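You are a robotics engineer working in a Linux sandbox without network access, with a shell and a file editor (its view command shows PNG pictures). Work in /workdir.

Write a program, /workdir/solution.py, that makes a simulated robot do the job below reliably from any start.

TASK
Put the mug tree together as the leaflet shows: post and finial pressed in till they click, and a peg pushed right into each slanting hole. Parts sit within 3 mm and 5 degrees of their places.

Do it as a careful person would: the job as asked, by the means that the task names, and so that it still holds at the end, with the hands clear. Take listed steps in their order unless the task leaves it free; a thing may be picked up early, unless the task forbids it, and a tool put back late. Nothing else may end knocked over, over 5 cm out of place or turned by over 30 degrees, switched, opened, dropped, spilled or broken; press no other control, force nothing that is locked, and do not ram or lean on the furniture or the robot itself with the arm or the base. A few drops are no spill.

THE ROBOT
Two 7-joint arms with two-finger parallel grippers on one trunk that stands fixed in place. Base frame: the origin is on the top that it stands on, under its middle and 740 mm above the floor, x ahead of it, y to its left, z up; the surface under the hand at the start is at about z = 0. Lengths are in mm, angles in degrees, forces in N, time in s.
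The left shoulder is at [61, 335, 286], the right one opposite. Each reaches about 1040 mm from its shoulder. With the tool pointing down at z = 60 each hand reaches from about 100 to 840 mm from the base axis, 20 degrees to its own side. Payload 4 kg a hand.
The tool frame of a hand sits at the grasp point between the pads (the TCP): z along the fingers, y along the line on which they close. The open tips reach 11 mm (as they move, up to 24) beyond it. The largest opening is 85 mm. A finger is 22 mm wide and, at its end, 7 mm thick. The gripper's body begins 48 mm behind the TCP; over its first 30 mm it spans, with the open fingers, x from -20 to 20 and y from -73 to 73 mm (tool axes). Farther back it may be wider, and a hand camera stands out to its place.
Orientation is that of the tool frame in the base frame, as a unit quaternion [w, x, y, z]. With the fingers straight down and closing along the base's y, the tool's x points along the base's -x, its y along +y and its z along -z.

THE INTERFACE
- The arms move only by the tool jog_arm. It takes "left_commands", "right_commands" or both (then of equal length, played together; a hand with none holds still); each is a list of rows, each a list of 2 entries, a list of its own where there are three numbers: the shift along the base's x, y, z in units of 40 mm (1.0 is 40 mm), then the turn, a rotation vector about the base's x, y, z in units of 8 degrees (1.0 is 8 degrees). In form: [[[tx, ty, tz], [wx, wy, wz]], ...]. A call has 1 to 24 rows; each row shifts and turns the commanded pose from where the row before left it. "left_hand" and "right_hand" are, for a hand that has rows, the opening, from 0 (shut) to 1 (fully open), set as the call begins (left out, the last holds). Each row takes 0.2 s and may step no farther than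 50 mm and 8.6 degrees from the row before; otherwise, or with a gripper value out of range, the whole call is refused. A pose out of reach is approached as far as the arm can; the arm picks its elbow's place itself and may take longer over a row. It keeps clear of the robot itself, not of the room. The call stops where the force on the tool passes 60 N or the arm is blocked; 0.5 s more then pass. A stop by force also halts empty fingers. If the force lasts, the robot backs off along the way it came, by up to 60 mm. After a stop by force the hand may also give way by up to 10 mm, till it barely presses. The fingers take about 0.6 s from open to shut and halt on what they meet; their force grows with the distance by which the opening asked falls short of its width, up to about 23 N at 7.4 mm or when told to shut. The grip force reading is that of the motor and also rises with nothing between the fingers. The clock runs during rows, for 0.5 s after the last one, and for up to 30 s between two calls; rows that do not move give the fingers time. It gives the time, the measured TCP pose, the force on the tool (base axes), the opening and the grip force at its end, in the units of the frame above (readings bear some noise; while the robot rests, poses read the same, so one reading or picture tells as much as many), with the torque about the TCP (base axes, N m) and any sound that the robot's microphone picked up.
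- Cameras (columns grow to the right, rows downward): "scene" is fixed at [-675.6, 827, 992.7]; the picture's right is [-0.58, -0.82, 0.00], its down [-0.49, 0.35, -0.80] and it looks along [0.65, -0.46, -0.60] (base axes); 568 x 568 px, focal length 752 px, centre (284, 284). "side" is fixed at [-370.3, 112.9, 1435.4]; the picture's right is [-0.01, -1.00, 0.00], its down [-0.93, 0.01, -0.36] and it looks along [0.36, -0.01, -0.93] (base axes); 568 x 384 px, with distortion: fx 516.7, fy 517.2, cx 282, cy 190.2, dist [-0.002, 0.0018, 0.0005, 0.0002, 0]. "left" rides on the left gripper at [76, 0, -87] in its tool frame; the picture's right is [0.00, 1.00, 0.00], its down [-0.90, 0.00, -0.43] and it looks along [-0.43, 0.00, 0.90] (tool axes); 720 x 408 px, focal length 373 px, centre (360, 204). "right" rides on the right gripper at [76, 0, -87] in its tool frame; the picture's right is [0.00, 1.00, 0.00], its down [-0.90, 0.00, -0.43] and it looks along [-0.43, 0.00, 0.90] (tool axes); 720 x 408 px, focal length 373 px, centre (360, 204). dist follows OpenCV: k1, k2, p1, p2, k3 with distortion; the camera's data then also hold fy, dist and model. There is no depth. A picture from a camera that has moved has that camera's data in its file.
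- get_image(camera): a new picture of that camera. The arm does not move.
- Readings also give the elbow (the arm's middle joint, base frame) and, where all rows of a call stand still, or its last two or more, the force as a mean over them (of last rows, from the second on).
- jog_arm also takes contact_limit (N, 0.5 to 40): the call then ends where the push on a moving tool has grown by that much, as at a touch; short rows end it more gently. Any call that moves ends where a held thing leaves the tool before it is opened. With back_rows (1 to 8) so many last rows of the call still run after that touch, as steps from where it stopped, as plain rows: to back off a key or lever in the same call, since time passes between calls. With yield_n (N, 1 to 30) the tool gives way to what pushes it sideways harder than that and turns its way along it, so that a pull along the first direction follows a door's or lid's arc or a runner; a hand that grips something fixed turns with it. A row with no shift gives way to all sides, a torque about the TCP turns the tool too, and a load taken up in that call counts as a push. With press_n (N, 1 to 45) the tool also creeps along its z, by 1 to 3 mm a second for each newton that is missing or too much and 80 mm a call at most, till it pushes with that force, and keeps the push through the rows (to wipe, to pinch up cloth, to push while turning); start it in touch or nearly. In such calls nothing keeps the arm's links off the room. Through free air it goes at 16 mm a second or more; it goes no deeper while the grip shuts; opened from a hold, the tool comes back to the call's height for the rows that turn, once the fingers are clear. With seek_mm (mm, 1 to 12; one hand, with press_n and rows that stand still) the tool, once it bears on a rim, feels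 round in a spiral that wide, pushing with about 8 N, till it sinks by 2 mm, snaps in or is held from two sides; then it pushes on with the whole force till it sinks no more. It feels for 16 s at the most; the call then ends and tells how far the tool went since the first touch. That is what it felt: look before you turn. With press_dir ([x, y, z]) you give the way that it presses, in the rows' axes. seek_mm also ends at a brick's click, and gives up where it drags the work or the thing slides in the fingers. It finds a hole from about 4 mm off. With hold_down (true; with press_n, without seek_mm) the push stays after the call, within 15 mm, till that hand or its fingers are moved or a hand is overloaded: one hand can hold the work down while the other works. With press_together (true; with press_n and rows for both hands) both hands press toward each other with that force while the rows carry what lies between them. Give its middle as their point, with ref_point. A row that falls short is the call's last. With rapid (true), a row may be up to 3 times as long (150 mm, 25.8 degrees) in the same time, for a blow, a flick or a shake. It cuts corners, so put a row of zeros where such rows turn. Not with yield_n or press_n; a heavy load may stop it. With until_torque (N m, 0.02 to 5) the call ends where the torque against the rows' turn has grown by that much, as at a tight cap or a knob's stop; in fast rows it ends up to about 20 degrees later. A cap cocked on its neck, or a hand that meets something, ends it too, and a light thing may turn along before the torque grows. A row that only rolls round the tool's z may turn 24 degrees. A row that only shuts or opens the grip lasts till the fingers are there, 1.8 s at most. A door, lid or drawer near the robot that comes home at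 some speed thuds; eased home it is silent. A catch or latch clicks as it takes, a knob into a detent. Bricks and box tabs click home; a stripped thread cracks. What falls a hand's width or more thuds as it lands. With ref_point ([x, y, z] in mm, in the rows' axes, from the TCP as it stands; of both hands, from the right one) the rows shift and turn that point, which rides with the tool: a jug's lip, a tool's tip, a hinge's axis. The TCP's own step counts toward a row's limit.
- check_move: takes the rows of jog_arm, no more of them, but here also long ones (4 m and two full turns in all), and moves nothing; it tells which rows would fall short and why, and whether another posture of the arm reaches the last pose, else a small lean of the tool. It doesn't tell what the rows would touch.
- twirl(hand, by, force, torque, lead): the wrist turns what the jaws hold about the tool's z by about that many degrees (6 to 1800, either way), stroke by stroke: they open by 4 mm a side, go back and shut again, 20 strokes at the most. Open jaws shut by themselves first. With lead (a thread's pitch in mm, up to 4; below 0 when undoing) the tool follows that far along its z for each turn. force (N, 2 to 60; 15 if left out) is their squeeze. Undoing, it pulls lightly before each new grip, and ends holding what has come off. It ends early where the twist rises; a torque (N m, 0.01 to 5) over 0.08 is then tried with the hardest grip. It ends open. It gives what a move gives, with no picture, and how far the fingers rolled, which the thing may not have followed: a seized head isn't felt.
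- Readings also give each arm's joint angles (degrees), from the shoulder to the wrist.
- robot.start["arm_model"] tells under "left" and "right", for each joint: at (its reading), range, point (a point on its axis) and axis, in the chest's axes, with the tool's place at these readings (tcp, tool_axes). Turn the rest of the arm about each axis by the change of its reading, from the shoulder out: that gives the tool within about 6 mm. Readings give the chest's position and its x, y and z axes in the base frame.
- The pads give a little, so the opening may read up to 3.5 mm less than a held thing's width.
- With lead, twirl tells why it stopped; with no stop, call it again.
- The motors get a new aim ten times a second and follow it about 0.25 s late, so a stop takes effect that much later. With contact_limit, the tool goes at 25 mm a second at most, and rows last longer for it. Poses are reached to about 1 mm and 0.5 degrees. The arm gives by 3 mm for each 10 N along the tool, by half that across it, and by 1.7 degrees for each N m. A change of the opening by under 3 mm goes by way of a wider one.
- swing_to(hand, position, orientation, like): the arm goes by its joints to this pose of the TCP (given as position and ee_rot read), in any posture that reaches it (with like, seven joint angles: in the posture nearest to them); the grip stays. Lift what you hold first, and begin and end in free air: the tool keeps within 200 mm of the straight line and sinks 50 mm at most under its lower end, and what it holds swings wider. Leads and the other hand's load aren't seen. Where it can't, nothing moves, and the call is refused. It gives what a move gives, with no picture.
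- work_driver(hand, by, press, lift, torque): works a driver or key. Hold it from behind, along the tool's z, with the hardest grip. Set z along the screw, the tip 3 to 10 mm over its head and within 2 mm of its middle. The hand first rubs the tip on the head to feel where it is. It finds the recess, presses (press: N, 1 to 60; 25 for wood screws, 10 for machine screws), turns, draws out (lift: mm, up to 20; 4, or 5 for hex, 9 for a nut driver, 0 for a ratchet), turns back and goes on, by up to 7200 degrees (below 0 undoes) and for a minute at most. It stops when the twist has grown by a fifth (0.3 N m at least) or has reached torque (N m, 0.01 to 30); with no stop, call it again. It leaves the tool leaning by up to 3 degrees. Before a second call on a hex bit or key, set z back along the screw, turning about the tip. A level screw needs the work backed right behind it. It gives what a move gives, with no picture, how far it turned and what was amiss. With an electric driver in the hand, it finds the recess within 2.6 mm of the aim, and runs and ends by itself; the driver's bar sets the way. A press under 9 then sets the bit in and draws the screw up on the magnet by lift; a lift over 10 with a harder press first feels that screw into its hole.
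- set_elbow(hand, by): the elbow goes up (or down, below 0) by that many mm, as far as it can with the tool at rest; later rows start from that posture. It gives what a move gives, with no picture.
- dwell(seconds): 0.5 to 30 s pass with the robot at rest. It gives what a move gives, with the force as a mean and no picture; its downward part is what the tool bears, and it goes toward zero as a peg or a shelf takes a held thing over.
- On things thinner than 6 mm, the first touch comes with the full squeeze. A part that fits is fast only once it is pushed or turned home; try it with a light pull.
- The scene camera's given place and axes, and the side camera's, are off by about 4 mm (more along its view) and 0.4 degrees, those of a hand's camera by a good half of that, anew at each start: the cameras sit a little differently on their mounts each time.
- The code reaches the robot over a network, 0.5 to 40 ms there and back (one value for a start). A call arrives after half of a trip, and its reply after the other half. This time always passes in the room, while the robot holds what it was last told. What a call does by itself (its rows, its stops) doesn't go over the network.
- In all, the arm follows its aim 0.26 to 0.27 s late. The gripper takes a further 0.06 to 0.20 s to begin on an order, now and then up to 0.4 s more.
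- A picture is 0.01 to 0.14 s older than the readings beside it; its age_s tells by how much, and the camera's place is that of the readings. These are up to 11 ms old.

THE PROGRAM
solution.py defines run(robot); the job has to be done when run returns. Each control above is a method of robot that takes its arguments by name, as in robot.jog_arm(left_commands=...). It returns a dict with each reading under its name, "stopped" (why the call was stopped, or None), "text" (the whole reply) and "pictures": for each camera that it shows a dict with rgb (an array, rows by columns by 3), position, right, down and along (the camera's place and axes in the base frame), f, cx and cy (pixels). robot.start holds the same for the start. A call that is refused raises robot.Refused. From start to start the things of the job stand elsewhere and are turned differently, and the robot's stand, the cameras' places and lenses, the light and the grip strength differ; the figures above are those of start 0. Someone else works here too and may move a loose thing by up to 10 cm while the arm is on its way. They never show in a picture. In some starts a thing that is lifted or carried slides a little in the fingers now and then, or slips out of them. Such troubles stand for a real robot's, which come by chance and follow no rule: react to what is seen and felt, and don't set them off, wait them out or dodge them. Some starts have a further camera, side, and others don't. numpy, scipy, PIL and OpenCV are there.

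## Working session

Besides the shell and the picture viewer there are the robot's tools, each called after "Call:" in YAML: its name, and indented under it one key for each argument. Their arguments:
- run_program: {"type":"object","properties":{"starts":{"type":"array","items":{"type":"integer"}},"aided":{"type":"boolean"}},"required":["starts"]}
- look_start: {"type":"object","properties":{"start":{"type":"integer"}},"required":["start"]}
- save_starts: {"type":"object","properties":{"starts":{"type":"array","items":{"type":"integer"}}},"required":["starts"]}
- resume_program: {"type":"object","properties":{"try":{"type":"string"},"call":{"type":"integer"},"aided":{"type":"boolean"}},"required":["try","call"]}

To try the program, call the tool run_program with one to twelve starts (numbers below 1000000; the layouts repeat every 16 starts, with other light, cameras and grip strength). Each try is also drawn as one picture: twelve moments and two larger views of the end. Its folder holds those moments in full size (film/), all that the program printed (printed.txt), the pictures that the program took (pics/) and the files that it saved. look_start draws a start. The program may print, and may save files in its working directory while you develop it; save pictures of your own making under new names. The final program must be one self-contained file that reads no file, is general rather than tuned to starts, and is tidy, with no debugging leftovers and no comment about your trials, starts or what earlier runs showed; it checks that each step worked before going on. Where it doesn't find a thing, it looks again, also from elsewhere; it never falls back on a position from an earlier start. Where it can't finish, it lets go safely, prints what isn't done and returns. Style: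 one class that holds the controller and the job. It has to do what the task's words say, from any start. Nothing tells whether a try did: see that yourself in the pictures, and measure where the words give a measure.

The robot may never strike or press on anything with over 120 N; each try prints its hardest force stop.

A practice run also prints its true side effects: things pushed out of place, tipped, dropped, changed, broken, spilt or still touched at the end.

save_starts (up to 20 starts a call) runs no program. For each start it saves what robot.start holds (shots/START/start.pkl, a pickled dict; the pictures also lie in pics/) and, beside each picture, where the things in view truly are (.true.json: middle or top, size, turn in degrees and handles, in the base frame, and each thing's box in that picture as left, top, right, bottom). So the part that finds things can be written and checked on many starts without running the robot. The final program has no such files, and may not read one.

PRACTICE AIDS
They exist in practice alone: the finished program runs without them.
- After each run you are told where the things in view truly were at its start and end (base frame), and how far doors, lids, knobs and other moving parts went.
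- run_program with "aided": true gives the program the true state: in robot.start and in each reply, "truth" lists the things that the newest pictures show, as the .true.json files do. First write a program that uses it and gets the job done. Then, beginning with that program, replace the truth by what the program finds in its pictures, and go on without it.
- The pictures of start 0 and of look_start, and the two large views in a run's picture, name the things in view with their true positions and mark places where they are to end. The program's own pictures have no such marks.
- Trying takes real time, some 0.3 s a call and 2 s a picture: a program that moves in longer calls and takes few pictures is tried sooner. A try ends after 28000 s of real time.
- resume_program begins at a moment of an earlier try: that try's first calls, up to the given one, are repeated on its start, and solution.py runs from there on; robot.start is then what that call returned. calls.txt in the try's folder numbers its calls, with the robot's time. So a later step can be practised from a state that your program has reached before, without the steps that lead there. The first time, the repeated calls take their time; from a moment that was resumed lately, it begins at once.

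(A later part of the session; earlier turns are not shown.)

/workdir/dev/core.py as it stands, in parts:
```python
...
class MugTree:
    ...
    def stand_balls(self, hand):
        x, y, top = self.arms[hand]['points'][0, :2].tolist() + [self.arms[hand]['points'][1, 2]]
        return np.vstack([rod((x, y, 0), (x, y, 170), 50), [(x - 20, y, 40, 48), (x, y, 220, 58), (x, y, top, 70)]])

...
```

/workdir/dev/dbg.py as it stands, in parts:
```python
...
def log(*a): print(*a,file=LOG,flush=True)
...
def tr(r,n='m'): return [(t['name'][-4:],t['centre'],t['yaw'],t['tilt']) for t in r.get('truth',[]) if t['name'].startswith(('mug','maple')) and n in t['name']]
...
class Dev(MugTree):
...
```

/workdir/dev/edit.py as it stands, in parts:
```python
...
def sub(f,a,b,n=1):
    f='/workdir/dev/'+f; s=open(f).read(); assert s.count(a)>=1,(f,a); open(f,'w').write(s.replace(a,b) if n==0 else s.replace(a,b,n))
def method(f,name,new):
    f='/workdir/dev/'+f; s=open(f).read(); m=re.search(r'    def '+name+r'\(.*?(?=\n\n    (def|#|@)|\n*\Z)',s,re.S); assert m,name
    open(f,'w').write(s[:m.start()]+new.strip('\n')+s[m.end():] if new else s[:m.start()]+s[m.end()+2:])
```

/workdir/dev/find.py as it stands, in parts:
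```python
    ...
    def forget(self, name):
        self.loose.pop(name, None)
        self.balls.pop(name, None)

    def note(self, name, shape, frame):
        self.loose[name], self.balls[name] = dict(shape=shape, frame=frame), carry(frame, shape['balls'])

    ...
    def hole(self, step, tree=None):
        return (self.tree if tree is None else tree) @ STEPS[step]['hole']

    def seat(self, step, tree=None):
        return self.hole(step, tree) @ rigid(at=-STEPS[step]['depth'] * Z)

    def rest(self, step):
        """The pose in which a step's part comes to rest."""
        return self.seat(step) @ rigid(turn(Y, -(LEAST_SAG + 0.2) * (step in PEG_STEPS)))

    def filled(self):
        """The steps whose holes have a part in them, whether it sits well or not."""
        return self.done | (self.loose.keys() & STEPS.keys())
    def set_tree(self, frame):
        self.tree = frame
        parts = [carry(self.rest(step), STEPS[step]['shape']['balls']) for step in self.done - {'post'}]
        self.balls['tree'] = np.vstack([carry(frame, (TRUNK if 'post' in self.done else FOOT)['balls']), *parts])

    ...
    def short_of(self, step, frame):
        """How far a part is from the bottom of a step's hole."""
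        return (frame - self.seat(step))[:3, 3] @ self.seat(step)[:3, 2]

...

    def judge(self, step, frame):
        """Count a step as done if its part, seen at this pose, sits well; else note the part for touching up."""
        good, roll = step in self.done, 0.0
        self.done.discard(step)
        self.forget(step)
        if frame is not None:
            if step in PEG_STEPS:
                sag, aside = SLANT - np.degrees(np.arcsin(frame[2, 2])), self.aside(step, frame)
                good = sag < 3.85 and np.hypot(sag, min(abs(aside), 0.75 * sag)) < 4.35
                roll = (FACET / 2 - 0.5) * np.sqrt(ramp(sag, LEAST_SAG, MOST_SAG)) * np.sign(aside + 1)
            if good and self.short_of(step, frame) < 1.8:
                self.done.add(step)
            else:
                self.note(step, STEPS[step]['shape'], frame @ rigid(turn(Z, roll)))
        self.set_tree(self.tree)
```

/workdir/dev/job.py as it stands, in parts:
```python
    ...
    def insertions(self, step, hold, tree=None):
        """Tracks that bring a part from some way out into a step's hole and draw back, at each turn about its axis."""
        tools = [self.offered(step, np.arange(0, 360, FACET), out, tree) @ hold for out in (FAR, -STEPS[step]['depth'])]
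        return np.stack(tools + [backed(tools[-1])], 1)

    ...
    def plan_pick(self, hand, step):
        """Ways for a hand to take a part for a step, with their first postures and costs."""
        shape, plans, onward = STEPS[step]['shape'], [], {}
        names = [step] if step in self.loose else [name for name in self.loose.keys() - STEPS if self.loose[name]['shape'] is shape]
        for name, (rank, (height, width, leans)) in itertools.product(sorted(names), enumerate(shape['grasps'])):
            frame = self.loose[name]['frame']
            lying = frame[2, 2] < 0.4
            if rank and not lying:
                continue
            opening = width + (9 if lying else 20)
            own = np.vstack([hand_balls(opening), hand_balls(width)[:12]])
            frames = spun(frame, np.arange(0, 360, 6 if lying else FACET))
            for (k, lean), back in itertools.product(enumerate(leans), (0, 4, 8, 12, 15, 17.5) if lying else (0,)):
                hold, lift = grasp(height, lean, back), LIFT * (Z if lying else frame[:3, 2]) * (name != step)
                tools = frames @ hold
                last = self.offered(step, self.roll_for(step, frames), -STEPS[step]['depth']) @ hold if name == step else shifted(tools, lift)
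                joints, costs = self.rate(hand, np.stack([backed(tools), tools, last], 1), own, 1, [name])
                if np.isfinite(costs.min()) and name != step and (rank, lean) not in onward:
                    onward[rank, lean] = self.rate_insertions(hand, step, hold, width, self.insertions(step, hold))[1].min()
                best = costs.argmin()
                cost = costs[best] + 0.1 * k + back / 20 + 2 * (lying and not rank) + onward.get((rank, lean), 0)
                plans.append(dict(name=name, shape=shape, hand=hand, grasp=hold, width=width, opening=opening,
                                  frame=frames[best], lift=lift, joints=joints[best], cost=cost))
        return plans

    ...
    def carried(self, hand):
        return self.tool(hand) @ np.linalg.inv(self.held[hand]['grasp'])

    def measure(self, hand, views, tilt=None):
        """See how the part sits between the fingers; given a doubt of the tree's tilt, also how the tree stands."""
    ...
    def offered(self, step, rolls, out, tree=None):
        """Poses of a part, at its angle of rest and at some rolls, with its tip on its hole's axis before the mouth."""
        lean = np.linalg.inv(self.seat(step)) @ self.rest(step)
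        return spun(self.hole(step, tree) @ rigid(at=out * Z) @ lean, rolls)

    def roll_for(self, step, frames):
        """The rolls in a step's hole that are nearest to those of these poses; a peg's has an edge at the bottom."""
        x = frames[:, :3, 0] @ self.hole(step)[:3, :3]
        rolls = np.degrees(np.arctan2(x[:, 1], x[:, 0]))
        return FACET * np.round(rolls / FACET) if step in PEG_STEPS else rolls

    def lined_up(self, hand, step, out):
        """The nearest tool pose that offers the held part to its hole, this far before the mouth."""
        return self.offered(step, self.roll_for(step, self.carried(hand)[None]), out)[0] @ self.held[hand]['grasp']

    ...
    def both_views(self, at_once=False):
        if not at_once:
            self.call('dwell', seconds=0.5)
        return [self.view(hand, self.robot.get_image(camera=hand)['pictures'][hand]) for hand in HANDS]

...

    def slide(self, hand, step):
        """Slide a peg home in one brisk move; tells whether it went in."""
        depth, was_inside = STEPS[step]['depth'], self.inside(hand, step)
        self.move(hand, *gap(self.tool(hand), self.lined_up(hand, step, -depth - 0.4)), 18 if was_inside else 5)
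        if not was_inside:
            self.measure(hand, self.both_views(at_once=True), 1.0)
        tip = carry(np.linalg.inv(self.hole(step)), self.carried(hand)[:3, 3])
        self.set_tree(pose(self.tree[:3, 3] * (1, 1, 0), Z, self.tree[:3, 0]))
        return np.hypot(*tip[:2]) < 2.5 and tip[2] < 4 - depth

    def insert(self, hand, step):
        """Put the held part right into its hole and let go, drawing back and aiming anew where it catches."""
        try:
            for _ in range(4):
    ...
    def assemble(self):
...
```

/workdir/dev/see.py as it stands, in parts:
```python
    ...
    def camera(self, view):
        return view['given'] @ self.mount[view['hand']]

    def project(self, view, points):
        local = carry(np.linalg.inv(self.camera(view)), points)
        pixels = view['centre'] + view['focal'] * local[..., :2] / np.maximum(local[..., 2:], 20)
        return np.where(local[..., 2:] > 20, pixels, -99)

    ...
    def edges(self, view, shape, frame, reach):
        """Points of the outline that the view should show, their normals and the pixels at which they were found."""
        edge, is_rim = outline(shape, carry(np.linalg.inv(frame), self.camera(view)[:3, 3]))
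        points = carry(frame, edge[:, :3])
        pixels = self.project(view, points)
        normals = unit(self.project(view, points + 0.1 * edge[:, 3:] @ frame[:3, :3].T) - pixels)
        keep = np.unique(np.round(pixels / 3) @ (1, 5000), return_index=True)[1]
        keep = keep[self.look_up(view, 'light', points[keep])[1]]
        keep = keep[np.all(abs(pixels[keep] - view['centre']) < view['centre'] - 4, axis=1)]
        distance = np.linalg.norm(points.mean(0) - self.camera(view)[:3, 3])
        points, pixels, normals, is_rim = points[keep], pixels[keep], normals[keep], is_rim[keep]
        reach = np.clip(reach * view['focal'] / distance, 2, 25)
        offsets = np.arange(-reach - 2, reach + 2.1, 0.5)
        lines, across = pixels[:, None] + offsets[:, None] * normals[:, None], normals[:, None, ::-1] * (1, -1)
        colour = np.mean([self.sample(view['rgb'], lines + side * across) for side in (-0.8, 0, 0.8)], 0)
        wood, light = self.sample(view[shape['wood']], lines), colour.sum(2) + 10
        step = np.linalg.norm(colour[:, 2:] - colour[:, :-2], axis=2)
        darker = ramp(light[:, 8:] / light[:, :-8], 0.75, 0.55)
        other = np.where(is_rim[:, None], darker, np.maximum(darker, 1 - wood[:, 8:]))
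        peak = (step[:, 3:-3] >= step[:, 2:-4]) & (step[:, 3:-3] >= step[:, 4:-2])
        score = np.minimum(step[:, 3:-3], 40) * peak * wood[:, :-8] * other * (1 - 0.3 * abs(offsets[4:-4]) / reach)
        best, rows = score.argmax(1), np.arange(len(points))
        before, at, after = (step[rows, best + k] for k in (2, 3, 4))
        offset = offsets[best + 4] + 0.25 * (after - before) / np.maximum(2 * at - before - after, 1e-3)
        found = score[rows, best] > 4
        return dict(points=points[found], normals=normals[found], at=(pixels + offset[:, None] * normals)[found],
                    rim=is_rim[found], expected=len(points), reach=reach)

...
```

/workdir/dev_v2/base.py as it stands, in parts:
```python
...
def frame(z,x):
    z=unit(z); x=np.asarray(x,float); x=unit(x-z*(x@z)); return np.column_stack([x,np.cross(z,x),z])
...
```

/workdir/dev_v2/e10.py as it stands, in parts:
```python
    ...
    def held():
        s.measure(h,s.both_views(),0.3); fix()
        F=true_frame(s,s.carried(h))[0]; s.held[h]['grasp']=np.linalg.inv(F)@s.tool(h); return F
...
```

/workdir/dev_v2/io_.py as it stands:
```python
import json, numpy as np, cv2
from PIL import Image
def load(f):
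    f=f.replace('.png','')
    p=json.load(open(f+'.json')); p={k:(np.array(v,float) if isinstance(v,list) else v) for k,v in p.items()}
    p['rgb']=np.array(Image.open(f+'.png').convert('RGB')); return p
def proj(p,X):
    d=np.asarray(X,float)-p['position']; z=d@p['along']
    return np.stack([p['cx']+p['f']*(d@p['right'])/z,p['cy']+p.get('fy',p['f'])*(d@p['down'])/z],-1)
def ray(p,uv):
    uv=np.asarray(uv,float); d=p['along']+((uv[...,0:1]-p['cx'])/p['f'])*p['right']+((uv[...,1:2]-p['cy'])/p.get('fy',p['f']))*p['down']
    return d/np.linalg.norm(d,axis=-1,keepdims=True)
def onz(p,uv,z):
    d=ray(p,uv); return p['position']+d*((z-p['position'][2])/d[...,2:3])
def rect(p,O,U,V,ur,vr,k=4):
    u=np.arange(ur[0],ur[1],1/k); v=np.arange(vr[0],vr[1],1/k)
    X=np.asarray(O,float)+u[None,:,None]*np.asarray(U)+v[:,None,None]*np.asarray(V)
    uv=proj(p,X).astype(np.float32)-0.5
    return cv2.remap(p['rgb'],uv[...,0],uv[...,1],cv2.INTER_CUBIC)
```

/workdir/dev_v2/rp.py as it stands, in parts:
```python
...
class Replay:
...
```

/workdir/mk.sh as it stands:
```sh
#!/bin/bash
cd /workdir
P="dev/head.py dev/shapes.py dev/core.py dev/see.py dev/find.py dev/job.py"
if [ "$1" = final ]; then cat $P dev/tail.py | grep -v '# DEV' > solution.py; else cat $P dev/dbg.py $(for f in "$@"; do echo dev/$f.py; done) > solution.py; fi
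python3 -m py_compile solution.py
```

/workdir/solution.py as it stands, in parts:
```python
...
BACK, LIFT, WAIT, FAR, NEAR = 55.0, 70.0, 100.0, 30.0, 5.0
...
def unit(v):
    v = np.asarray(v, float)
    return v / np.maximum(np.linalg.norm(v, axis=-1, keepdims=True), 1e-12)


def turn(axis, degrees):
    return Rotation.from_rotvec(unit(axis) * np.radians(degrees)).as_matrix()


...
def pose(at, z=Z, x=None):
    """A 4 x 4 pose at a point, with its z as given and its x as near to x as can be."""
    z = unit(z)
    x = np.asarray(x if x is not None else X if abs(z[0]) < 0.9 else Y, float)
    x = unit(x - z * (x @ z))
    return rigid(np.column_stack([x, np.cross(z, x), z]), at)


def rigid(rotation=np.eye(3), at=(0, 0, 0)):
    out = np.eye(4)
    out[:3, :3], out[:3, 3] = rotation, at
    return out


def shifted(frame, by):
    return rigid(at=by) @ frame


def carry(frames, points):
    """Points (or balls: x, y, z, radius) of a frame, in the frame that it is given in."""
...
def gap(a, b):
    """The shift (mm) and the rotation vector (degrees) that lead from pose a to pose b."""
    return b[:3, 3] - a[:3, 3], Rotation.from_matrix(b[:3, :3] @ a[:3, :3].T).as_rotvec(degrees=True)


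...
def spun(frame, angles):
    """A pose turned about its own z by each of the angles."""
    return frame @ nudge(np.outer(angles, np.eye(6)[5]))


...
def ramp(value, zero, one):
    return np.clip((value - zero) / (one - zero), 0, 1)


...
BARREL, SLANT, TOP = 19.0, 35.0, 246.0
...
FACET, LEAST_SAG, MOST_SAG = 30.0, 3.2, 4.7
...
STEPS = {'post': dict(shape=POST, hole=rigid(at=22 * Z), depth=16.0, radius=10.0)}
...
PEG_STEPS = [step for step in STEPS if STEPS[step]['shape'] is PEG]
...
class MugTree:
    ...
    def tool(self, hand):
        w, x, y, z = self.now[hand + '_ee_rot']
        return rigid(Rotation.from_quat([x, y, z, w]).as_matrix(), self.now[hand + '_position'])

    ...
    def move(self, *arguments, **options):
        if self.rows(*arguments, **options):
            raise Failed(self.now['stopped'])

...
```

View /workdir/runs/029_start0/fit061.jpg

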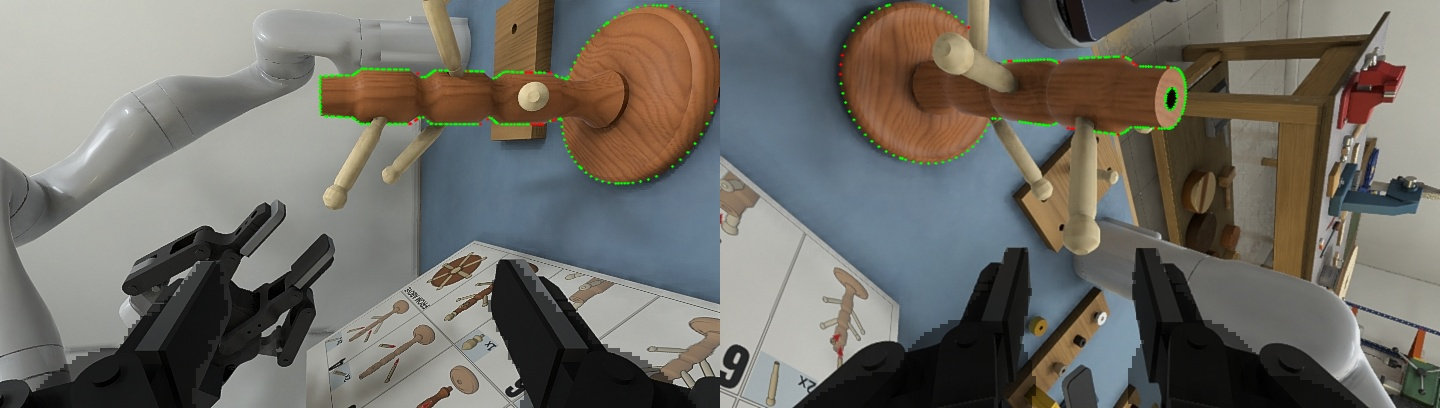

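```bash
cd /workdir && cp -r dev dev_v3 && cat > /tmp/ed.py <<'EOF'
import sys; sys.path.insert(0,'/workdir/dev')
from edit import *
sub('see.py',"normals = unit(self.project(view, points + 0.1 * edge[:, 3:] @ frame[:3, :3].T) - pixels)",
 "normals = unit(edge[:, 3:] @ frame[:3, :3].T @ self.camera(view)[:3, :2])")
method('find.py','rest','''
    def rest(self, step):
        """The pose in which a step's part comes to rest."""
        sag = (LEAST_SAG + 0.2) * (step in PEG_STEPS)
        return self.seat(step) @ rigid(at=6 * Z) @ rigid(turn(Y, -sag)) @ rigid(at=-6 * Z)
''')
method('job.py','offered','')
method('job.py','roll_for','')
method('job.py','lined_up','''
    def rolled(self, step, place, frames):
        """A place in or before a step's hole at the rolls nearest to those of some poses; a peg has an edge down."""
        x = frames[:, :3, 0] @ place[:3, :3]
        rolls = np.degrees(np.arctan2(x[:, 1], x[:, 0]))
        return spun(place, FACET * np.round(rolls / FACET) if step in PEG_STEPS else rolls)

    def holding_at(self, hand, step, place):
        """The nearest tool pose that has the held part at such a place."""
        return self.rolled(step, place, self.carried(hand)[None])[0] @ self.held[hand]['grasp']

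    def lined_up(self, hand, step, out):
        return self.holding_at(hand, step, self.hole(step) @ rigid(at=out * Z))
''')
sub('job.py',"tools = [self.offered(step, np.arange(0, 360, FACET), out, tree) @ hold for out in (FAR, -STEPS[step]['depth'])]",
 "tools = [spun(place, np.arange(0, 360, FACET)) @ hold\n                 for place in (self.hole(step, tree) @ rigid(at=FAR * Z), self.seat(step, tree))]")
sub('job.py',"last = self.offered(step, self.roll_for(step, frames), -STEPS[step]['depth']) @ hold if name == step else shifted(tools, lift)",
 "last = self.rolled(step, self.seat(step), frames) @ hold if name == step else shifted(tools, lift)")
method('job.py','slide','''
    def slide(self, hand, step):
        """Slide a peg home and lower it to its angle of rest, without lingering; tells whether it went in."""
        if self.short_of(step, self.carried(hand)) > 1.5:
            self.move(hand, *gap(self.tool(hand), self.lined_up(hand, step, -STEPS[step]['depth'] - 0.4)), 5)
            self.measure(hand, self.both_views(at_once=True), 1.0)
            tip = carry(np.linalg.inv(self.seat(step)), self.carried(hand)[:3, 3])
            self.set_tree(pose(self.tree[:3, 3] * (1, 1, 0), Z, self.tree[:3, 0]))
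            if np.hypot(*tip[:2]) > 2.5 or tip[2] > 4:
                return False
        self.move(hand, *gap(self.tool(hand), self.holding_at(hand, step, self.rest(step) @ rigid(at=-0.4 * Z))), 18)
        return True
''')
method('find.py','judge','''
    def judge(self, step, frame):
        """Count a step as done if its part, seen at this pose, sits well; else note the part for touching up."""
        good, roll = step in self.done, 0.0
        self.done.discard(step)
        self.forget(step)
        if frame is not None:
            short = self.short_of(step, frame)
            if step in PEG_STEPS:
                sag, aside = SLANT - np.degrees(np.arcsin(frame[2, 2])), self.aside(step, frame)
                good = sag < 3.85 and np.hypot(sag, min(abs(aside), 0.75 * sag)) < 4.35
                sag_when_home = sag * ramp(short, 11, 1)
                roll = (FACET / 2 - 0.5) * np.sqrt(ramp(sag_when_home, LEAST_SAG, MOST_SAG)) * np.sign(aside + 1)
            if good and short < 1.8:
                self.done.add(step)
            else:
                self.note(step, STEPS[step]['shape'], frame @ rigid(turn(Z, roll)))
        self.set_tree(self.tree)
''')
EOF
python3 /tmp/ed.py && ./mk.sh ck && grep -n "offered\|roll_for" solution.py; sed -n '/putting in/,/def watch_hole/p' dev/job.py; cat dev/rp.py
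```

```text
    # ---------------------------------------------------------------- putting in

    def rolled(self, step, place, frames):
        """A place in or before a step's hole at the rolls nearest to those of some poses; a peg has an edge down."""
        x = frames[:, :3, 0] @ place[:3, :3]
        rolls = np.degrees(np.arctan2(x[:, 1], x[:, 0]))
        return spun(place, FACET * np.round(rolls / FACET) if step in PEG_STEPS else rolls)

    def holding_at(self, hand, step, place):
        """The nearest tool pose that has the held part at such a place."""
        return self.rolled(step, place, self.carried(hand)[None])[0] @ self.held[hand]['grasp']

    def lined_up(self, hand, step, out):
        return self.holding_at(hand, step, self.hole(step) @ rigid(at=out * Z))

    def watch_hole(self, hand, step, home, opening):
"""replay of views from a run"""
from off import *
from t22 import looks
import gzip
class Replay:
    def __init__(s,run,start=0):
        s.run=run; s.L={L['n']:L for L in looks(run)}; s.g,s.s=offline(start,'core','see','find','job')
        s.files=sorted(f for f in glob.glob(run+'/pics/*.png') if not os.path.basename(f).startswith('000')); s.files.sort(key=lambda f:int(os.path.basename(f).split('_')[0]))
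    def at(r,n):
        s,g,L=r.s,r.g,r.L[n]; s.now=L['now']; s.__dict__.update(pickle.loads(pickle.dumps(L['state'])))
        s.held={h:dict(shape=g[a.upper()],grasp=G,width=16,opening=36) for h,(a,G) in L['held'].items()}
        if s.tree is not None: s.set_tree(s.tree)
        return s
    def pic(r,n):
        k=sorted(r.L).index(n); return load(r.files[k])
    def view(r,n):
        keep=r.s.now; r.s.now=r.L[n]['now']; v=r.s.view(r.L[n]['hand'],r.pic(n)); r.s.now=keep; v['n']=n; return v
```

```bash
cd /workdir && cat > dev/stop1.py <<'EOF'
_co2=Dev.carry_out
def _stop(s,step):
    if len(s.done)>=STOP: raise KeyError('stop')
    return _co2(s,step)
Dev.carry_out=_stop; STOP=1
def run(robot):
    s=Dev(robot); t=time.time()
    try: s.assemble()
    except KeyError as e: print(e)
    except Exception: log(traceback.format_exc()); print(traceback.format_exc()[-600:])
    log('END',sorted(s.done),time.time()-t,time.process_time(),tr(s.now))
EOF
./mk.sh ck stop1
```

```text
(no output)
```

Call:
run_program:
  starts: [3,5,9]
  aided: true

```text
start 3: the program ran to its end; ended at 252 s after 117 calls; force stops 0; side effects: none; picture: runs/030_start3/film.png
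truly, at the start (base frame, mm): mug tree foot middle [202.0, 56.0, 11.0], turned 14.0 degrees; maple peg middle [179.0, 243.0, 45.0], turned -84.0 degrees; maple peg middle [184.0, 189.0, 45.0], turned -84.0 degrees; maple peg middle [234.0, 249.0, 45.0], turned -84.0 degrees; maple peg middle [239.0, 195.0, 45.0], turned -84.0 degrees; maple peg middle [288.0, 254.0, 45.0], turned -84.0 degrees; maple peg middle [294.0, 201.0, 45.0], turned -84.0 degrees; mug tree post middle [350.0, 48.0, 20.0], turned 175.0 degrees; maple finial middle [124.0, -179.0, 32.0], turned -68.0 degrees; leaflet middle [447.0, 570.0, 133.0], turned -90.0 degrees; leaflet middle [471.0, 119.0, 133.0], turned -96.0 degrees; yellow pen blank middle [255.0, 420.0, 40.0], turned -90.0 degrees; end bushing middle [207.0, 420.0, 27.0], turned -90.0 degrees; post board middle [165.0, -163.0, 9.0], turned -68.0 degrees; right peg board middle [183.0, 420.0, 20.0], turned -90.0 degrees; black spacer middle [159.0, 420.0, 25.0], turned -90.0 degrees
truly, at the end (base frame, mm): mug tree foot middle [204.0, 56.0, 11.0], turned 14.0 degrees; maple peg middle [179.0, 243.0, 45.0], turned -84.0 degrees; maple peg middle [184.0, 189.0, 45.0], turned -84.0 degrees; maple peg middle [234.0, 249.0, 45.0], turned -84.0 degrees; maple peg middle [239.0, 195.0, 45.0], turned -84.0 degrees; maple peg middle [288.0, 254.0, 45.0], turned -84.0 degrees; maple peg middle [294.0, 201.0, 45.0], turned -84.0 degrees; mug tree post middle [204.0, 56.0, 126.0], turned -127.0 degrees; maple finial middle [124.0, -179.0, 32.0], turned -68.0 degrees; yellow pen blank middle [255.0, 420.0, 40.0], turned -90.0 degrees; leaflet middle [447.0, 570.0, 133.0], turned -90.0 degrees; end bushing middle [207.0, 420.0, 27.0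], turned -90.0 degrees; black spacer middle [159.0, 420.0, 25.0], turned -90.0 degrees; right peg board middle [183.0, 420.0, 20.0], turned -90.0 degrees; knurled mandrel nut middle [198.0, 345.0, 8.0], turned -90.0 degrees
Looking again, since the left arm finds no way to take the post.
'stop'

start 5: the program ran to its end; ended at 182 s after 81 calls; force stops 0; side effects: none; picture: runs/030_start5/film.png
truly, at the start (base frame, mm): mug tree foot middle [245.0, 37.0, 11.0], turned 96.0 degrees; maple peg middle [-3.0, 163.0, 45.0], turned -81.0 degrees; maple peg middle [5.0, 109.0, 45.0], turned -81.0 degrees; maple peg middle [51.0, 171.0, 45.0], turned -81.0 degrees; maple peg middle [60.0, 118.0, 45.0], turned -81.0 degrees; maple peg middle [106.0, 179.0, 45.0], turned -81.0 degrees; maple peg middle [114.0, 126.0, 45.0], turned -81.0 degrees; mug tree post middle [159.0, 18.0, 20.0], turned 0.0 degrees; maple finial middle [194.0, -158.0, 32.0], turned -80.0 degrees; leaflet middle [457.0, 58.0, 133.0], turned -93.0 degrees; leaflet middle [447.0, 570.0, 133.0], turned -90.0 degrees; yellow pen blank middle [255.0, 420.0, 40.0], turned -90.0 degrees; post board middle [238.0, -149.0, 9.0], turned -80.0 degrees; end bushing middle [207.0, 420.0, 27.0], turned -90.0 degrees; knurled mandrel nut middle [198.0, 345.0, 8.0], turned -90.0 degrees; right peg board middle [183.0, 420.0, 20.0], turned -90.0 degrees
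truly, at the end (base frame, mm): mug tree foot middle [246.0, 37.0, 11.0], turned 96.0 degrees; maple peg middle [-3.0, 163.0, 45.0], turned -81.0 degrees; maple peg middle [5.0, 109.0, 45.0], turned -81.0 degrees; maple peg middle [51.0, 171.0, 45.0], turned -81.0 degrees; maple peg middle [60.0, 118.0, 45.0], turned -81.0 degrees; maple peg middle [106.0, 179.0, 45.0], turned -81.0 degrees; maple peg middle [114.0, 126.0, 45.0], turned -81.0 degrees; mug tree post middle [246.0, 37.0, 126.0], turned -5.0 degrees; maple finial middle [194.0, -158.0, 32.0], turned -80.0 degrees; yellow pen blank middle [255.0, 420.0, 40.0], turned -90.0 degrees; leaflet middle [447.0, 570.0, 133.0], turned -90.0 degrees; end bushing middle [207.0, 420.0, 27.0], turned -90.0 degrees; black spacer middle [159.0, 420.0, 25.0], turned -90.0 degrees; knurled mandrel nut middle [198.0, 345.0, 8.0], turned -90.0 degrees; right peg board middle [183.0, 420.0, 20.0], turned -90.0 degrees
'stop'

start 9: the program ran to its end; ended at 184 s after 87 calls; force stops 0; side effects: none; picture: runs/030_start9/film.png
truly, at the start (base frame, mm): mug tree foot middle [128.0, 35.0, 11.0], turned -91.0 degrees; maple peg middle [12.0, 218.0, 45.0], turned -86.0 degrees; maple peg middle [14.0, 164.0, 45.0], turned -92.0 degrees; maple peg middle [67.0, 220.0, 45.0], turned -83.0 degrees; maple peg middle [69.0, 166.0, 45.0], turned -94.0 degrees; maple peg middle [122.0, 222.0, 45.0], turned -102.0 degrees; maple peg middle [124.0, 168.0, 45.0], turned -89.0 degrees; mug tree post middle [274.0, 66.0, 21.0], turned 2.0 degrees; maple finial middle [-1.0, -151.0, 24.0], turned 111.0 degrees; leaflet middle [391.0, 107.0, 133.0], turned -90.0 degrees; leaflet middle [447.0, 570.0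, 133.0], turned -90.0 degrees; right peg board middle [183.0, 420.0, 20.0], turned -90.0 degrees; post board middle [151.0, -132.0, 9.0], turned -82.0 degrees; knurled mandrel nut middle [198.0, 345.0, 8.0], turned -90.0 degrees; purple pen blank middle [255.0, 720.0, 44.0], turned -90.0 degrees; nylon washer middle [111.0, 420.0, 29.0], turned -90.0 degrees
truly, at the end (base frame, mm): mug tree foot middle [128.0, 35.0, 11.0], turned -91.0 degrees; maple peg middle [12.0, 218.0, 45.0], turned -86.0 degrees; maple peg middle [14.0, 164.0, 45.0], turned -92.0 degrees; maple peg middle [67.0, 220.0, 45.0], turned -83.0 degrees; maple peg middle [69.0, 166.0, 45.0], turned -94.0 degrees; maple peg middle [122.0, 222.0, 45.0], turned -102.0 degrees; maple peg middle [124.0, 168.0, 45.0], turned -89.0 degrees; mug tree post middle [128.0, 35.0, 126.0], turned 39.0 degrees; maple finial middle [-1.0, -151.0, 24.0], turned 111.0 degrees; leaflet middle [447.0, 570.0, 133.0], turned -90.0 degrees; knurled mandrel nut middle [198.0, 345.0, 8.0], turned -90.0 degrees; right peg board middle [183.0, 420.0, 20.0], turned -90.0 degrees
'stop'
```

```bash
cd /workdir; for r in $(ls -d runs/* | tail -3); do echo == $r; grep -v '^    ' $r/log.txt | grep -v '  cand' | cut -c1-200; done
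```

```text
== runs/030_start3
> survey call 2 t=2.5
  best left look over the table [-0.29 -0.04 -0.04] 17 250
  best right look over the table [-0.32 -0.08 -0.04] 18 250
  best right stand aside [0.7  0.7  0.74] 48 96
  best left look over the table [-0.89 -0.86 -0.85] 154 250
  best left look over the table [-0.39 -0.31 -0.28] 166 250
  best left look over the table [-0.25 -0.19 -0.15] 166 250
  best left look over the table [-0.08  0.03  0.08] 161 250
  best left stand aside [0.79 0.8  0.85] 48 96
  best right look over the table [-0.62 -0.55 -0.42] 127 250
  best right look over the table [-0.33  0.07  0.08] 133 250
  best right look over the table [0.03 0.1  0.12] 138 250
  best right look over the table [0.13 0.13 0.14] 143 250
  best right stand aside [0.78 0.78 0.82] 48 96
  fit1 [6, 10, 14] foot [202.9  56.9  -0.2] el 89.9 az -55.0 yaw -0.0 share 0.94/818 d [-2.07  1.91 -0.22  0.06  0.04 -0.  ] err [ 0.9  0.9 -0.2] 0 14.0
< survey cpu 18.0
> carry_out post call 41 t=92.8
> fetch post call 41 t=92.8
  best left take the post [inf inf inf] 0 54
FAILED fetch the left arm finds no way to take the post
< carry_out cpu 1.7
> survey call 43 t=110.3
  best left look over the table [-0.99 -0.95 -0.92] 169 250
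  best left look over the table [-0.78 -0.77 -0.71] 153 250
  best left look over the table [-0.74 -0.34 -0.19] 147 250
  best left look over the table [-0.42 -0.32 -0.18] 162 250
  best left stand aside [0.79 0.81 0.84] 48 96
  best right look over the table [-0.67 -0.58 -0.3 ] 131 250
  best right look over the table [0.09 0.17 0.22] 146 250
  best right look over the table [-0.17  0.07  0.16] 134 250
  best right look over the table [-0.12 -0.12 -0.05] 157 250
  best right stand aside [0.68 0.71 0.73] 48 96
  fit2 [46, 50, 53] foot [202.9  57.   -0.1] el 90.0 az -42.2 yaw -0.0 share 0.95/647 d [-2.06  1.96 -0.13  0.02  0.03 -0.  ] err [ 0.9  1.  -0.1] 0 14.0
< survey cpu 15.2
> carry_out post call 71 t=162.1
> fetch post call 71 t=162.1
  best right take the post [4.17 4.17 4.21] 17 54
  fit3 [77] post [339.9 -70.8  23.1] el -0.9 az 85.0 yaw 172.3 share 0.78/268 d [-0.59  0.59 -0.31  0.09 -0.01  0.12] err [0.4 0.8 1.3] 91 175.0
  fit4 [88] post [339.8 -71.9  93.2] el -1.2 az 84.8 yaw 170.9 share 0.61/181 d [ 0.41  0.09  1.11  0.27  1.17 -1.5 ] err [0.6 0.6 0.6] 91 175.0
> offer right post call 88 t=203.2
  best right put in the post [1.62 2.4   inf] 2 12
  best left watch from the side [1.86 1.88 1.91] 57 768
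  fit5 [94, 97] post [203.2  57.9  51.4] el 89.6 az -87.2 yaw -60.6 share 0.69/372 d [-1.94  0.09 -1.87 -0.3  -1.12  0.62] err [0.2 0.1 0.4] 0 -126.0
  fit5 [94, 97] foot [203.7  57.4  -0. ] el 90.0 az 98.5 yaw -0.0 share 0.91/99 d [ 0.8   0.47 -0.01 -0.03 -0.   -0.  ] err [ 1.7  1.4 -0. ] 0 14.0
  tip [-0.53  0.42 29.43] lean [ 0.02 -0.4 ] tree tilt [-0.    0.03]
  fit6 [100, 101] post [202.7  57.4  27.3] el 89.8 az 12.6 yaw -60.1 share 0.63/380 d [-1.02 -0.36 -2.23  0.39 -2.01  0.5 ] err [0.2 0.5 0.3] 0 -126.0
  fit6 [100, 101] foot [203.6  57.4  -0. ] el 90.0 az 100.3 yaw -0.0 share 0.77/101 d [-0.16 -0.04 -0.02 -0.03 -0.01 -0.  ] err [ 1.6  1.4 -0. ] 0 14.0
  tip [-0.88 -0.01  5.27] lean [0.24 0.02] tree tilt [-0.01  0.03]
> press right post call 102 t=223.8
  best left stand aside [0.76 0.8  0.81] 48 96
  best right stand aside [0.82 0.86 0.87] 48 96
> inspect call 109 t=237.1
  best left watch from the side [0.87 0.88 0.93] 309 896
  best left stand aside [0.73 0.77 0.77] 48 96
  best right watch from the side [1.03 1.09 1.26] 273 896
  best right stand aside [0.76 0.76 0.8 ] 48 96
  fit7 [112, 116] tree [204.6  57.    0.1] el 89.9 az -165.0 yaw -0.0 share 0.87/413 d [ 1.04 -0.37  0.07  0.02 -0.07  0.  ] err [0.5 1.  0.1] 0 -127.0
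  fit8 [112, 116] tree [204.5  57.   -0. ] el 89.9 az -156.3 yaw 53.2 share 0.88/480 d [-0.01  0.08 -0.   -0.03 -0.05  0.75] err [ 0.4  1.  -0. ] 0 -127.0
< carry_out cpu 9.9
END ['post'] 259.1426022052765 46.20802531 [('foot', [204.0, 56.0, 11.0], 14.0, 0), (' peg', [179.0, 243.0, 45.0], -84.0, 0), (' peg', [184.0, 189.0, 45.0], -84.0, 0), (' peg', [234.0, 249.0, 45.0], -
== runs/030_start5
> survey call 2 t=2.6
  best left look over the table [-0.23  0.02  0.03] 17 250
  best right look over the table [-0.16 -0.15 -0.12] 22 250
  best right stand aside [0.68 0.68 0.73] 48 96
  best left look over the table [-0.87 -0.82 -0.78] 144 250
  best left look over the table [-0.76 -0.47 -0.28] 161 250
  best left look over the table [-0.3  -0.27 -0.18] 157 250
  best left look over the table [-0.07 -0.05  0.01] 150 250
  best left stand aside [0.83 0.83 0.87] 48 96
  best right look over the table [-0.29 -0.07  0.02] 132 250
  best right look over the table [-0.01  0.05  0.05] 143 250
  best right look over the table [0.03 0.05 0.2 ] 142 250
  best right look over the table [-0.06  0.07  0.26] 140 250
  best right stand aside [0.72 0.76 0.76] 48 96
  fit1 [7, 11, 16] foot [245.6  36.6  -0.1] el 90.0 az -78.3 yaw -0.0 share 0.90/825 d [-4.35  1.59 -0.13  0.01  0.   -0.  ] err [ 0.6 -0.4 -0.1] 0 96.0
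< survey cpu 16.5
> carry_out post call 41 t=86.5
> fetch post call 41 t=86.5
  best right take the post [5.47  inf  inf] 1 54
  fit2 [46] post [ 157.9 -101.7   23.3] el -1.2 az 88.7 yaw 175.1 share 0.77/266 d [ 0.57  0.42  0.47 -0.16  0.    0.04] err [1.6 0.3 0.8] 91 0.0
  fit3 [54] post [ 159.4 -104.1   89.7] el -0.1 az 88.8 yaw 178.6 share 0.56/179 d [ 0.01 -0.83 -0.46  0.99 -1.54  0.7 ] err [ 0.8 -0.1  0.6] 91 0.0
> offer right post call 54 t=123.4
  best right put in the post [1.67  inf  inf] 1 12
  best left watch from the side [2.01 2.2  2.2 ] 77 744
  fit4 [58, 61] post [247.6  35.1  52.9] el 89.3 az 153.1 yaw -60.0 share 0.66/358 d [-1.51  0.43 -2.62 -0.53 -2.59 -0.28] err [ 1.3 -0.3  0.9] 1 -5.0
  fit4 [58, 61] foot [246.4  36.8   0. ] el 90.0 az 167.3 yaw 0.0 share 0.88/96 d [ 0.72  0.25  0.01 -0.01 -0.03  0.  ] err [ 1.4 -0.1  0. ] 0 96.0
  tip [ 1.23 -1.79 30.88] lean [-0.57  0.3 ] tree tilt [-0.03  0.01]
  fit5 [64, 65] post [246.5  35.9  27.5] el 89.6 az 102.6 yaw -60.6 share 0.58/386 d [ 0.33 -0.22  0.29  0.23  2.47  0.31] err [ 0.3 -0.2  1.5] 0 -5.0
  fit5 [64, 65] foot [246.   36.8   0.1] el 90.0 az 177.7 yaw 0.0 share 0.69/96 d [-0.36 -0.01  0.06 -0.   -0.04  0.02] err [ 1.  -0.2  0.1] 0 96.0
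  tip [ 0.49 -0.94  5.46] lean [-0.06  0.41] tree tilt [-0.04  0.  ]
> press right post call 66 t=146.5
  best right stand aside [0.81 0.84 0.85] 48 96
  best left stand aside [0.83 0.84 0.87] 48 96
> inspect call 73 t=161.9
  best left watch from the side [0.86 0.89 0.93] 297 888
  best left stand aside [0.77 0.79 0.82] 48 96
  best right watch from the side [1.76 1.77 1.77] 270 888
  best right stand aside [0.8  0.81 0.85] 48 96
  fit6 [76, 80] tree [246.   37.    0.2] el 89.9 az -98.9 yaw 0.0 share 0.90/380 d [-0.01  0.17  0.19  0.07 -0.01  0.  ] err [-0.  -0.2  0.2] 0 -5.0
  fit7 [76, 80] tree [245.9  36.7   0.2] el 90.0 az -102.6 yaw -5.2 share 0.91/454 d [-0.05 -0.34  0.17  0.04 -0.01 -0.73] err [-0.1 -0.4  0.2] 0 -5.0
< carry_out cpu 8.5
END ['post'] 180.9398398399353 26.037641842 [('foot', [246.0, 37.0, 11.0], 96.0, 0), (' peg', [-3.0, 163.0, 45.0], -81.0, 0), (' peg', [5.0, 109.0, 45.0], -81.0, 0), (' peg', [51.0, 171.0, 45.0], -81.
== runs/030_start9
> survey call 2 t=2.6
  best left look over the table [-0.32 -0.08 -0.07] 17 250
  best right look over the table [-0.34 -0.1  -0.06] 18 250
  best right stand aside [0.69 0.69 0.73] 48 96
  best left look over the table [-0.96 -0.9  -0.88] 152 250
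  best left look over the table [-0.58 -0.38 -0.38] 165 250
  best left look over the table [-0.33 -0.19 -0.16] 161 250
  best left look over the table [-0.24 -0.12 -0.06] 162 250
  best left stand aside [0.7  0.74 0.75] 48 96
  best right look over the table [-0.69 -0.67 -0.6 ] 128 250
  best right look over the table [0.04 0.05 0.13] 133 250
  best right look over the table [0.03 0.12 0.13] 142 250
  best right look over the table [-0.01  0.11  0.18] 144 250
  best right stand aside [0.72 0.75 0.76] 48 96
  fit1 [6, 10, 14] foot [127.6  35.4  -0.1] el 90.0 az -69.1 yaw -0.0 share 0.90/789 d [-2.37  0.37 -0.08  0.02  0.01 -0.  ] err [-0.4  0.4 -0.1] 0 -91.0
< survey cpu 17.0
> carry_out post call 41 t=89.4
> fetch post call 41 t=89.4
  best right take the post [5.27 5.31 5.36] 12 54
  fit2 [46] post [277.9 -52.2  23.7] el -0.9 az 92.1 yaw -179.9 share 0.64/262 d [ 0.16  1.18  0.05 -0.02 -0.    0.01] err [-0.5  1.7  0.8] 91 2.0
  fit3 [54] post [278.3 -51.3  93.4] el -0.8 az 91.6 yaw 179.8 share 0.46/197 d [-0.49 -0.46  1.09  0.67  0.35  0.39] err [-0.1  1.6  0.7] 91 2.0
> offer right post call 54 t=125.7
  best right put in the post [2.49  inf  inf] 1 12
  best left watch from the side [1.84 1.96 2.23] 49 616
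  fit4 [61, 65] post [127.4  36.8  51.8] el 89.7 az -70.8 yaw -60.6 share 0.64/362 d [-0.93 -0.11  0.04  0.19  0.41  1.89] err [0.6 0.2 0.8] 0 38.0
  fit4 [61, 65] foot [128.9  35.3   0.1] el 90.0 az 21.6 yaw 0.0 share 0.90/96 d [ 1.27 -0.06  0.06 -0.01  0.03  0.  ] err [0.9 0.3 0.1] 0 -91.0
  tip [-1.56  1.51 29.73] lean [ 0.08 -0.33] tree tilt [0.03 0.01]
  fit5 [68, 69] post [129.3  33.8  27.3] el 89.6 az 63.1 yaw -59.8 share 0.63/387 d [ 1.22 -0.12 -0.52  0.2  -1.66 -0.78] err [0.6 0.6 1.3] 0 38.0
  fit5 [68, 69] foot [128.7  35.   -0. ] el 90.0 az -55.0 yaw 0.0 share 0.77/95 d [-0.24 -0.29 -0.01  0.02  0.01  0.  ] err [ 0.7  0.  -0. ] 0 -91.0
  tip [ 0.59 -1.17  5.28] lean [0.16 0.36] tree tilt [ 0.01 -0.02]
> press right post call 70 t=153.1
  best left stand aside [0.78 0.83 0.83] 48 96
  best right stand aside [0.89 0.89 0.93] 48 96
> inspect call 78 t=168.4
  best left watch from the side [0.88 0.92 1.  ] 294 864
  best left stand aside [0.74 0.78 0.78] 48 96
  best right watch from the side [0.81 0.91 1.12] 267 864
  best right stand aside [0.78 0.78 0.82] 48 96
  fit6 [81, 85] tree [128.4  35.8   0.2] el 89.9 az -17.4 yaw 0.0 share 0.86/412 d [-0.29  0.79  0.22  0.02  0.06  0.  ] err [0.5 0.8 0.2] 0 39.0
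  fit7 [81, 85] tree [128.4  35.8   0.2] el 89.9 az -47.2 yaw 37.8 share 0.85/486 d [-0.03 -0.05  0.18  0.05  0.    0.32] err [0.5 0.7 0.2] 0 39.0
< carry_out cpu 12.6
END ['post'] 189.03856563568115 30.68312159 [('foot', [128.0, 35.0, 11.0], -91.0, 0), (' peg', [12.0, 218.0, 45.0], -86.0, 0), (' peg', [14.0, 164.0, 45.0], -92.0, 0), (' peg', [67.0, 220.0, 45.0], -8
```

```bash
cd /workdir && grep cand runs/030_start3/log.txt | cut -c1-250; cat dev/off.py; cat > dev/t30.py <<'EOF'
from rp import *
import sys
def restore(run,start,n):
    r=Replay(run,start); s,g=r.s,r.g
    d=pickle.load(gzip.open(f'{run}/ck{n}.gz','rb')); s.__dict__.update(d); s.relief=s.relief.astype(np.float32)
    for dd in (s.loose,s.held):
        for p in dd.values(): p['shape']=g[p['shape'].upper()]
    k=min(m for m in r.L if m>n); s.now=r.L[k]['now']
    return r,s,g
if __name__=='__main__':
  for run,st,n in (('/workdir/runs/030_start3',3,41),('/workdir/runs/030_start3',3,71),('/workdir/runs/030_start5',5,41),('/workdir/runs/030_start9',9,41)):
    r,s,g=restore(run,st,n)
    name=[k for k in s.loose if k.startswith('post')][0]; F=s.loose[name]['frame']; print(run,n,F[:3,3].round(1),F[:3,2].round(3))
    frames=g['spun'](F,np.arange(0,360,6))
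    for height,width,leans in g['POST']['grasps'][1:]:
        own=np.vstack([g['hand_balls'](width+9),g['hand_balls'](width)[:12]])
        for lean in leans:
            o=[]
            for back in (0,4,8,12,15,17.5):
                T=frames@g['grasp'](height,lean,back)
                room=s.room(g['carry'](T,own),np.vstack([s.stand_balls(h) for h in g['HANDS']]),[name]); o.append(f'{room.max():5.1f}')
            print('   ',height,lean,*o)
EOF
cd dev && python3 t30.py
```

```text
  cand post [(1.37, [340.0, -72.0, 23.0], -0.0), (1.34, [340.0, -72.0, 24.0], -0.0), (0.77, [361.0, 169.0, 24.0], -0.0), (0.62, [360.0, 170.0, 31.0], 0.0)]
  cand peg [(1.12, [240.0, 196.0, 0.0], 1.0), (1.06, [295.0, 201.0, 1.0], 1.0), (1.05, [180.0, 245.0, 1.0], 1.0), (1.05, [186.0, 190.0, 1.0], 1.0), (1.04, [289.0, 256.0, 1.0], 1.0), (0.96, [235.0, 250.0, 0.0], 1.0), (0.48, [130.0, -181.0, -3.0], 1.0)
  cand finial [(1.32, [124.0, -179.0, 9.0], 1.0), (0.85, [138.0, -153.0, 43.0], -0.2), (0.77, [111.0, -205.0, 30.0], 0.1), (0.76, [113.0, -205.0, 21.0], 0.3), (0.6, [-26.0, 393.0, -3.0], 1.0), (0.55, [130.0, -164.0, 27.0], -0.2)]
  cand post [(1.39, [340.0, -71.0, 24.0], -0.0), (1.36, [340.0, -71.0, 24.0], -0.0), (0.82, [359.0, 169.0, 23.0], -0.0), (0.73, [357.0, 168.0, 28.0], 0.0)]
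  cand peg [(1.2, [295.0, 203.0, 1.0], 1.0), (1.11, [240.0, 196.0, 1.0], 1.0), (1.07, [179.0, 244.0, 1.0], 1.0), (1.07, [289.0, 256.0, 1.0], 1.0), (1.05, [185.0, 191.0, 1.0], 1.0), (0.98, [-29.0, 584.0, 17.0], 0.1), (0.96, [235.0, 251.0, 1.0], 1.0), 
  cand finial [(1.33, [124.0, -180.0, 9.0], 1.0), (0.92, [136.0, -154.0, 40.0], -0.1), (0.8, [111.0, -207.0, 23.0], 0.2), (0.77, [109.0, -206.0, 22.0], 0.2), (0.69, [133.0, -161.0, 29.0], -0.0), (0.53, [-31.0, 640.0, 26.0], 0.0), (0.51, [-29.0, 595.0
import sys,glob,pickle,time,os,subprocess
sys.path.insert(0,'/workdir/dev'); sys.path.insert(0,'/workdir')
from io_ import load
from mont import mont
import numpy as np, cv2
np.set_printoptions(precision=2, suppress=True, linewidth=200)
def offline(start,*files):
    src=''.join(open('/workdir/dev/'+f+'.py').read() for f in ('head','shapes')+files)
    g={}; exec(compile(src,'src','exec'),g)
    class R: pass
    R.start=pickle.load(open(f'/workdir/shots/{start}/start.pkl','rb')); R.Refused=KeyError
    return g,g['MugTree'](R)
from scipy.spatial.transform import Rotation
class Fake:
    """kinematic stand-in"""
    class Refused(Exception): pass
    def __init__(s,start):
        import json
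        s.start=pickle.load(open(f'/workdir/shots/{start}/start.pkl','rb')); s.now=dict(s.start); s.m=None
        seen={}
        for f in glob.glob(f'/workdir/shots/{start}/pics/*.true.json'):
            for t in json.load(open(f))['things']: seen[t['name'],tuple(t['centre'])]=t
        s.start['truth']=list(seen.values()); s.nswing=0
    def put(s,h,q):
        T=s.m.forward(s.m.arms[h],np.array([q]))[0][0]; x,y,z,w=Rotation.from_matrix(T[:3,:3]).as_quat()
        s.now=dict(s.now); s.now.update({h+'_position':T[:3,3].round(1).tolist(),h+'_ee_rot':[w,x,y,z],h+'_joint angles':list(q),'text':'','stopped':None}); s.now['time_s']+=1; return s.now
    def swing_to(s,hand,position,orientation,like): s.nswing+=1; return s.put(hand,like)
    def dwell(s,seconds): return s.now
    def get_image(s,camera): return s.start
    def jog_arm(s,**k):
        for h in('left','right'):
            if h+'_commands' in k:
                q=np.array(s.now[h+'_joint angles'],float)[None]; T=s.m.forward(s.m.arms[h],q)[0][0]
                for t,w in k[h+'_commands']:
                    T[:3,3]+=np.array(t)*40; T[:3,:3]=Rotation.from_rotvec(np.array(w)*8,degrees=True).as_matrix()@T[:3,:3]
                    q,_=s.m.converge(h,q,T,4)
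                s.put(h,q[0])
                if h+'_hand' in k: s.now[h+'_opening']=85*k[h+'_hand']
        return s.now

def overlay(s,views,crop=None,k=2):
    """pictures with the last fit's marks"""
    out=[]
    for v in views:
        im=cv2.resize(v['rgb'].astype(np.uint8),None,fx=k,fy=k,interpolation=cv2.INTER_CUBIC); allp=[]
        keep=s.mount; s.mount=s.dbg['mount']
        for _,w,m,_ in s.dbg['marks']:
            if w is not v: continue
            p=s.project(v,m['points']); ok=np.zeros(len(p),bool); ok[m['found']]=abs(m['miss'])<1.2; allp.append(p)
            for q,o in zip(p,ok): cv2.circle(im,tuple(int(round(x)) for x in ((q+0.5)*k-0.5)*16),16,(0,255,0) if o else (255,0,0),-1,cv2.LINE_AA,4)
        s.mount=keep
        if crop and sum(map(len,allp)):
            c=(np.vstack(allp).min(0)+np.vstack(allp).max(0))/2*k; im=cv2.getRectSubPix(im,crop,tuple(c))
        out.append(im)
    return out
/workdir/runs/030_start3 41 [340.3 -71.6  23.3] [ 0.09  1.   -0.01]
    138 60 -11.3  -8.3  -5.4  -4.2  -3.4  -2.6
    138 75  -9.8  -6.8  -4.2  -3.4  -3.0  -1.2
    138 90  -8.7  -5.2  -4.0  -3.0  -1.7   0.2
    138 -75  -9.8  -6.8  -4.2  -3.4  -3.4  -3.4
    138 -90  -8.7  -5.2  -4.0  -3.0  -1.7   0.2
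/workdir/runs/030_start3 71 [340.2 -71.3  23.6] [ 0.09  1.   -0.02]
    138 60  -3.4  -2.1   0.3   2.3   4.4   6.0
    138 75  -3.8  -1.8   0.6   3.5   5.6   7.5
    138 90  -3.7  -0.8   1.2   3.9   6.2   7.7
    138 -75  -3.8  -1.6   0.6   3.5   5.6   7.5
    138 -90  -3.7  -0.8   1.2   3.9   6.2   7.7
/workdir/runs/030_start5 41 [ 157.3 -102.1   22.5] [ 0.02  1.   -0.02]
    138 60 -11.2 -11.3  -9.2  -8.9  -7.7  -5.8
    138 75 -10.8  -8.3  -7.1  -3.6  -0.8   1.6
    138 90 -10.5  -9.9  -7.2  -5.4  -4.6  -2.2
    138 -75 -11.5  -8.7  -6.2  -4.3  -1.6   0.7
    138 -90 -11.9  -9.9  -7.2  -5.4  -4.6  -2.2
/workdir/runs/030_start9 41 [277.7 -53.4  23.6] [-0.04  1.   -0.02]
    138 60  -5.3  -3.5  -3.1   0.0   2.4   4.3
    138 75  -3.5  -3.3  -2.4   1.1   3.8   5.9
    138 90  -3.4  -3.0  -1.0   2.7   5.1   6.6
    138 -75  -4.0  -3.5  -2.4   1.1   3.8   5.9
    138 -90  -3.9  -3.4  -1.0   2.7   5.1   6.6
```

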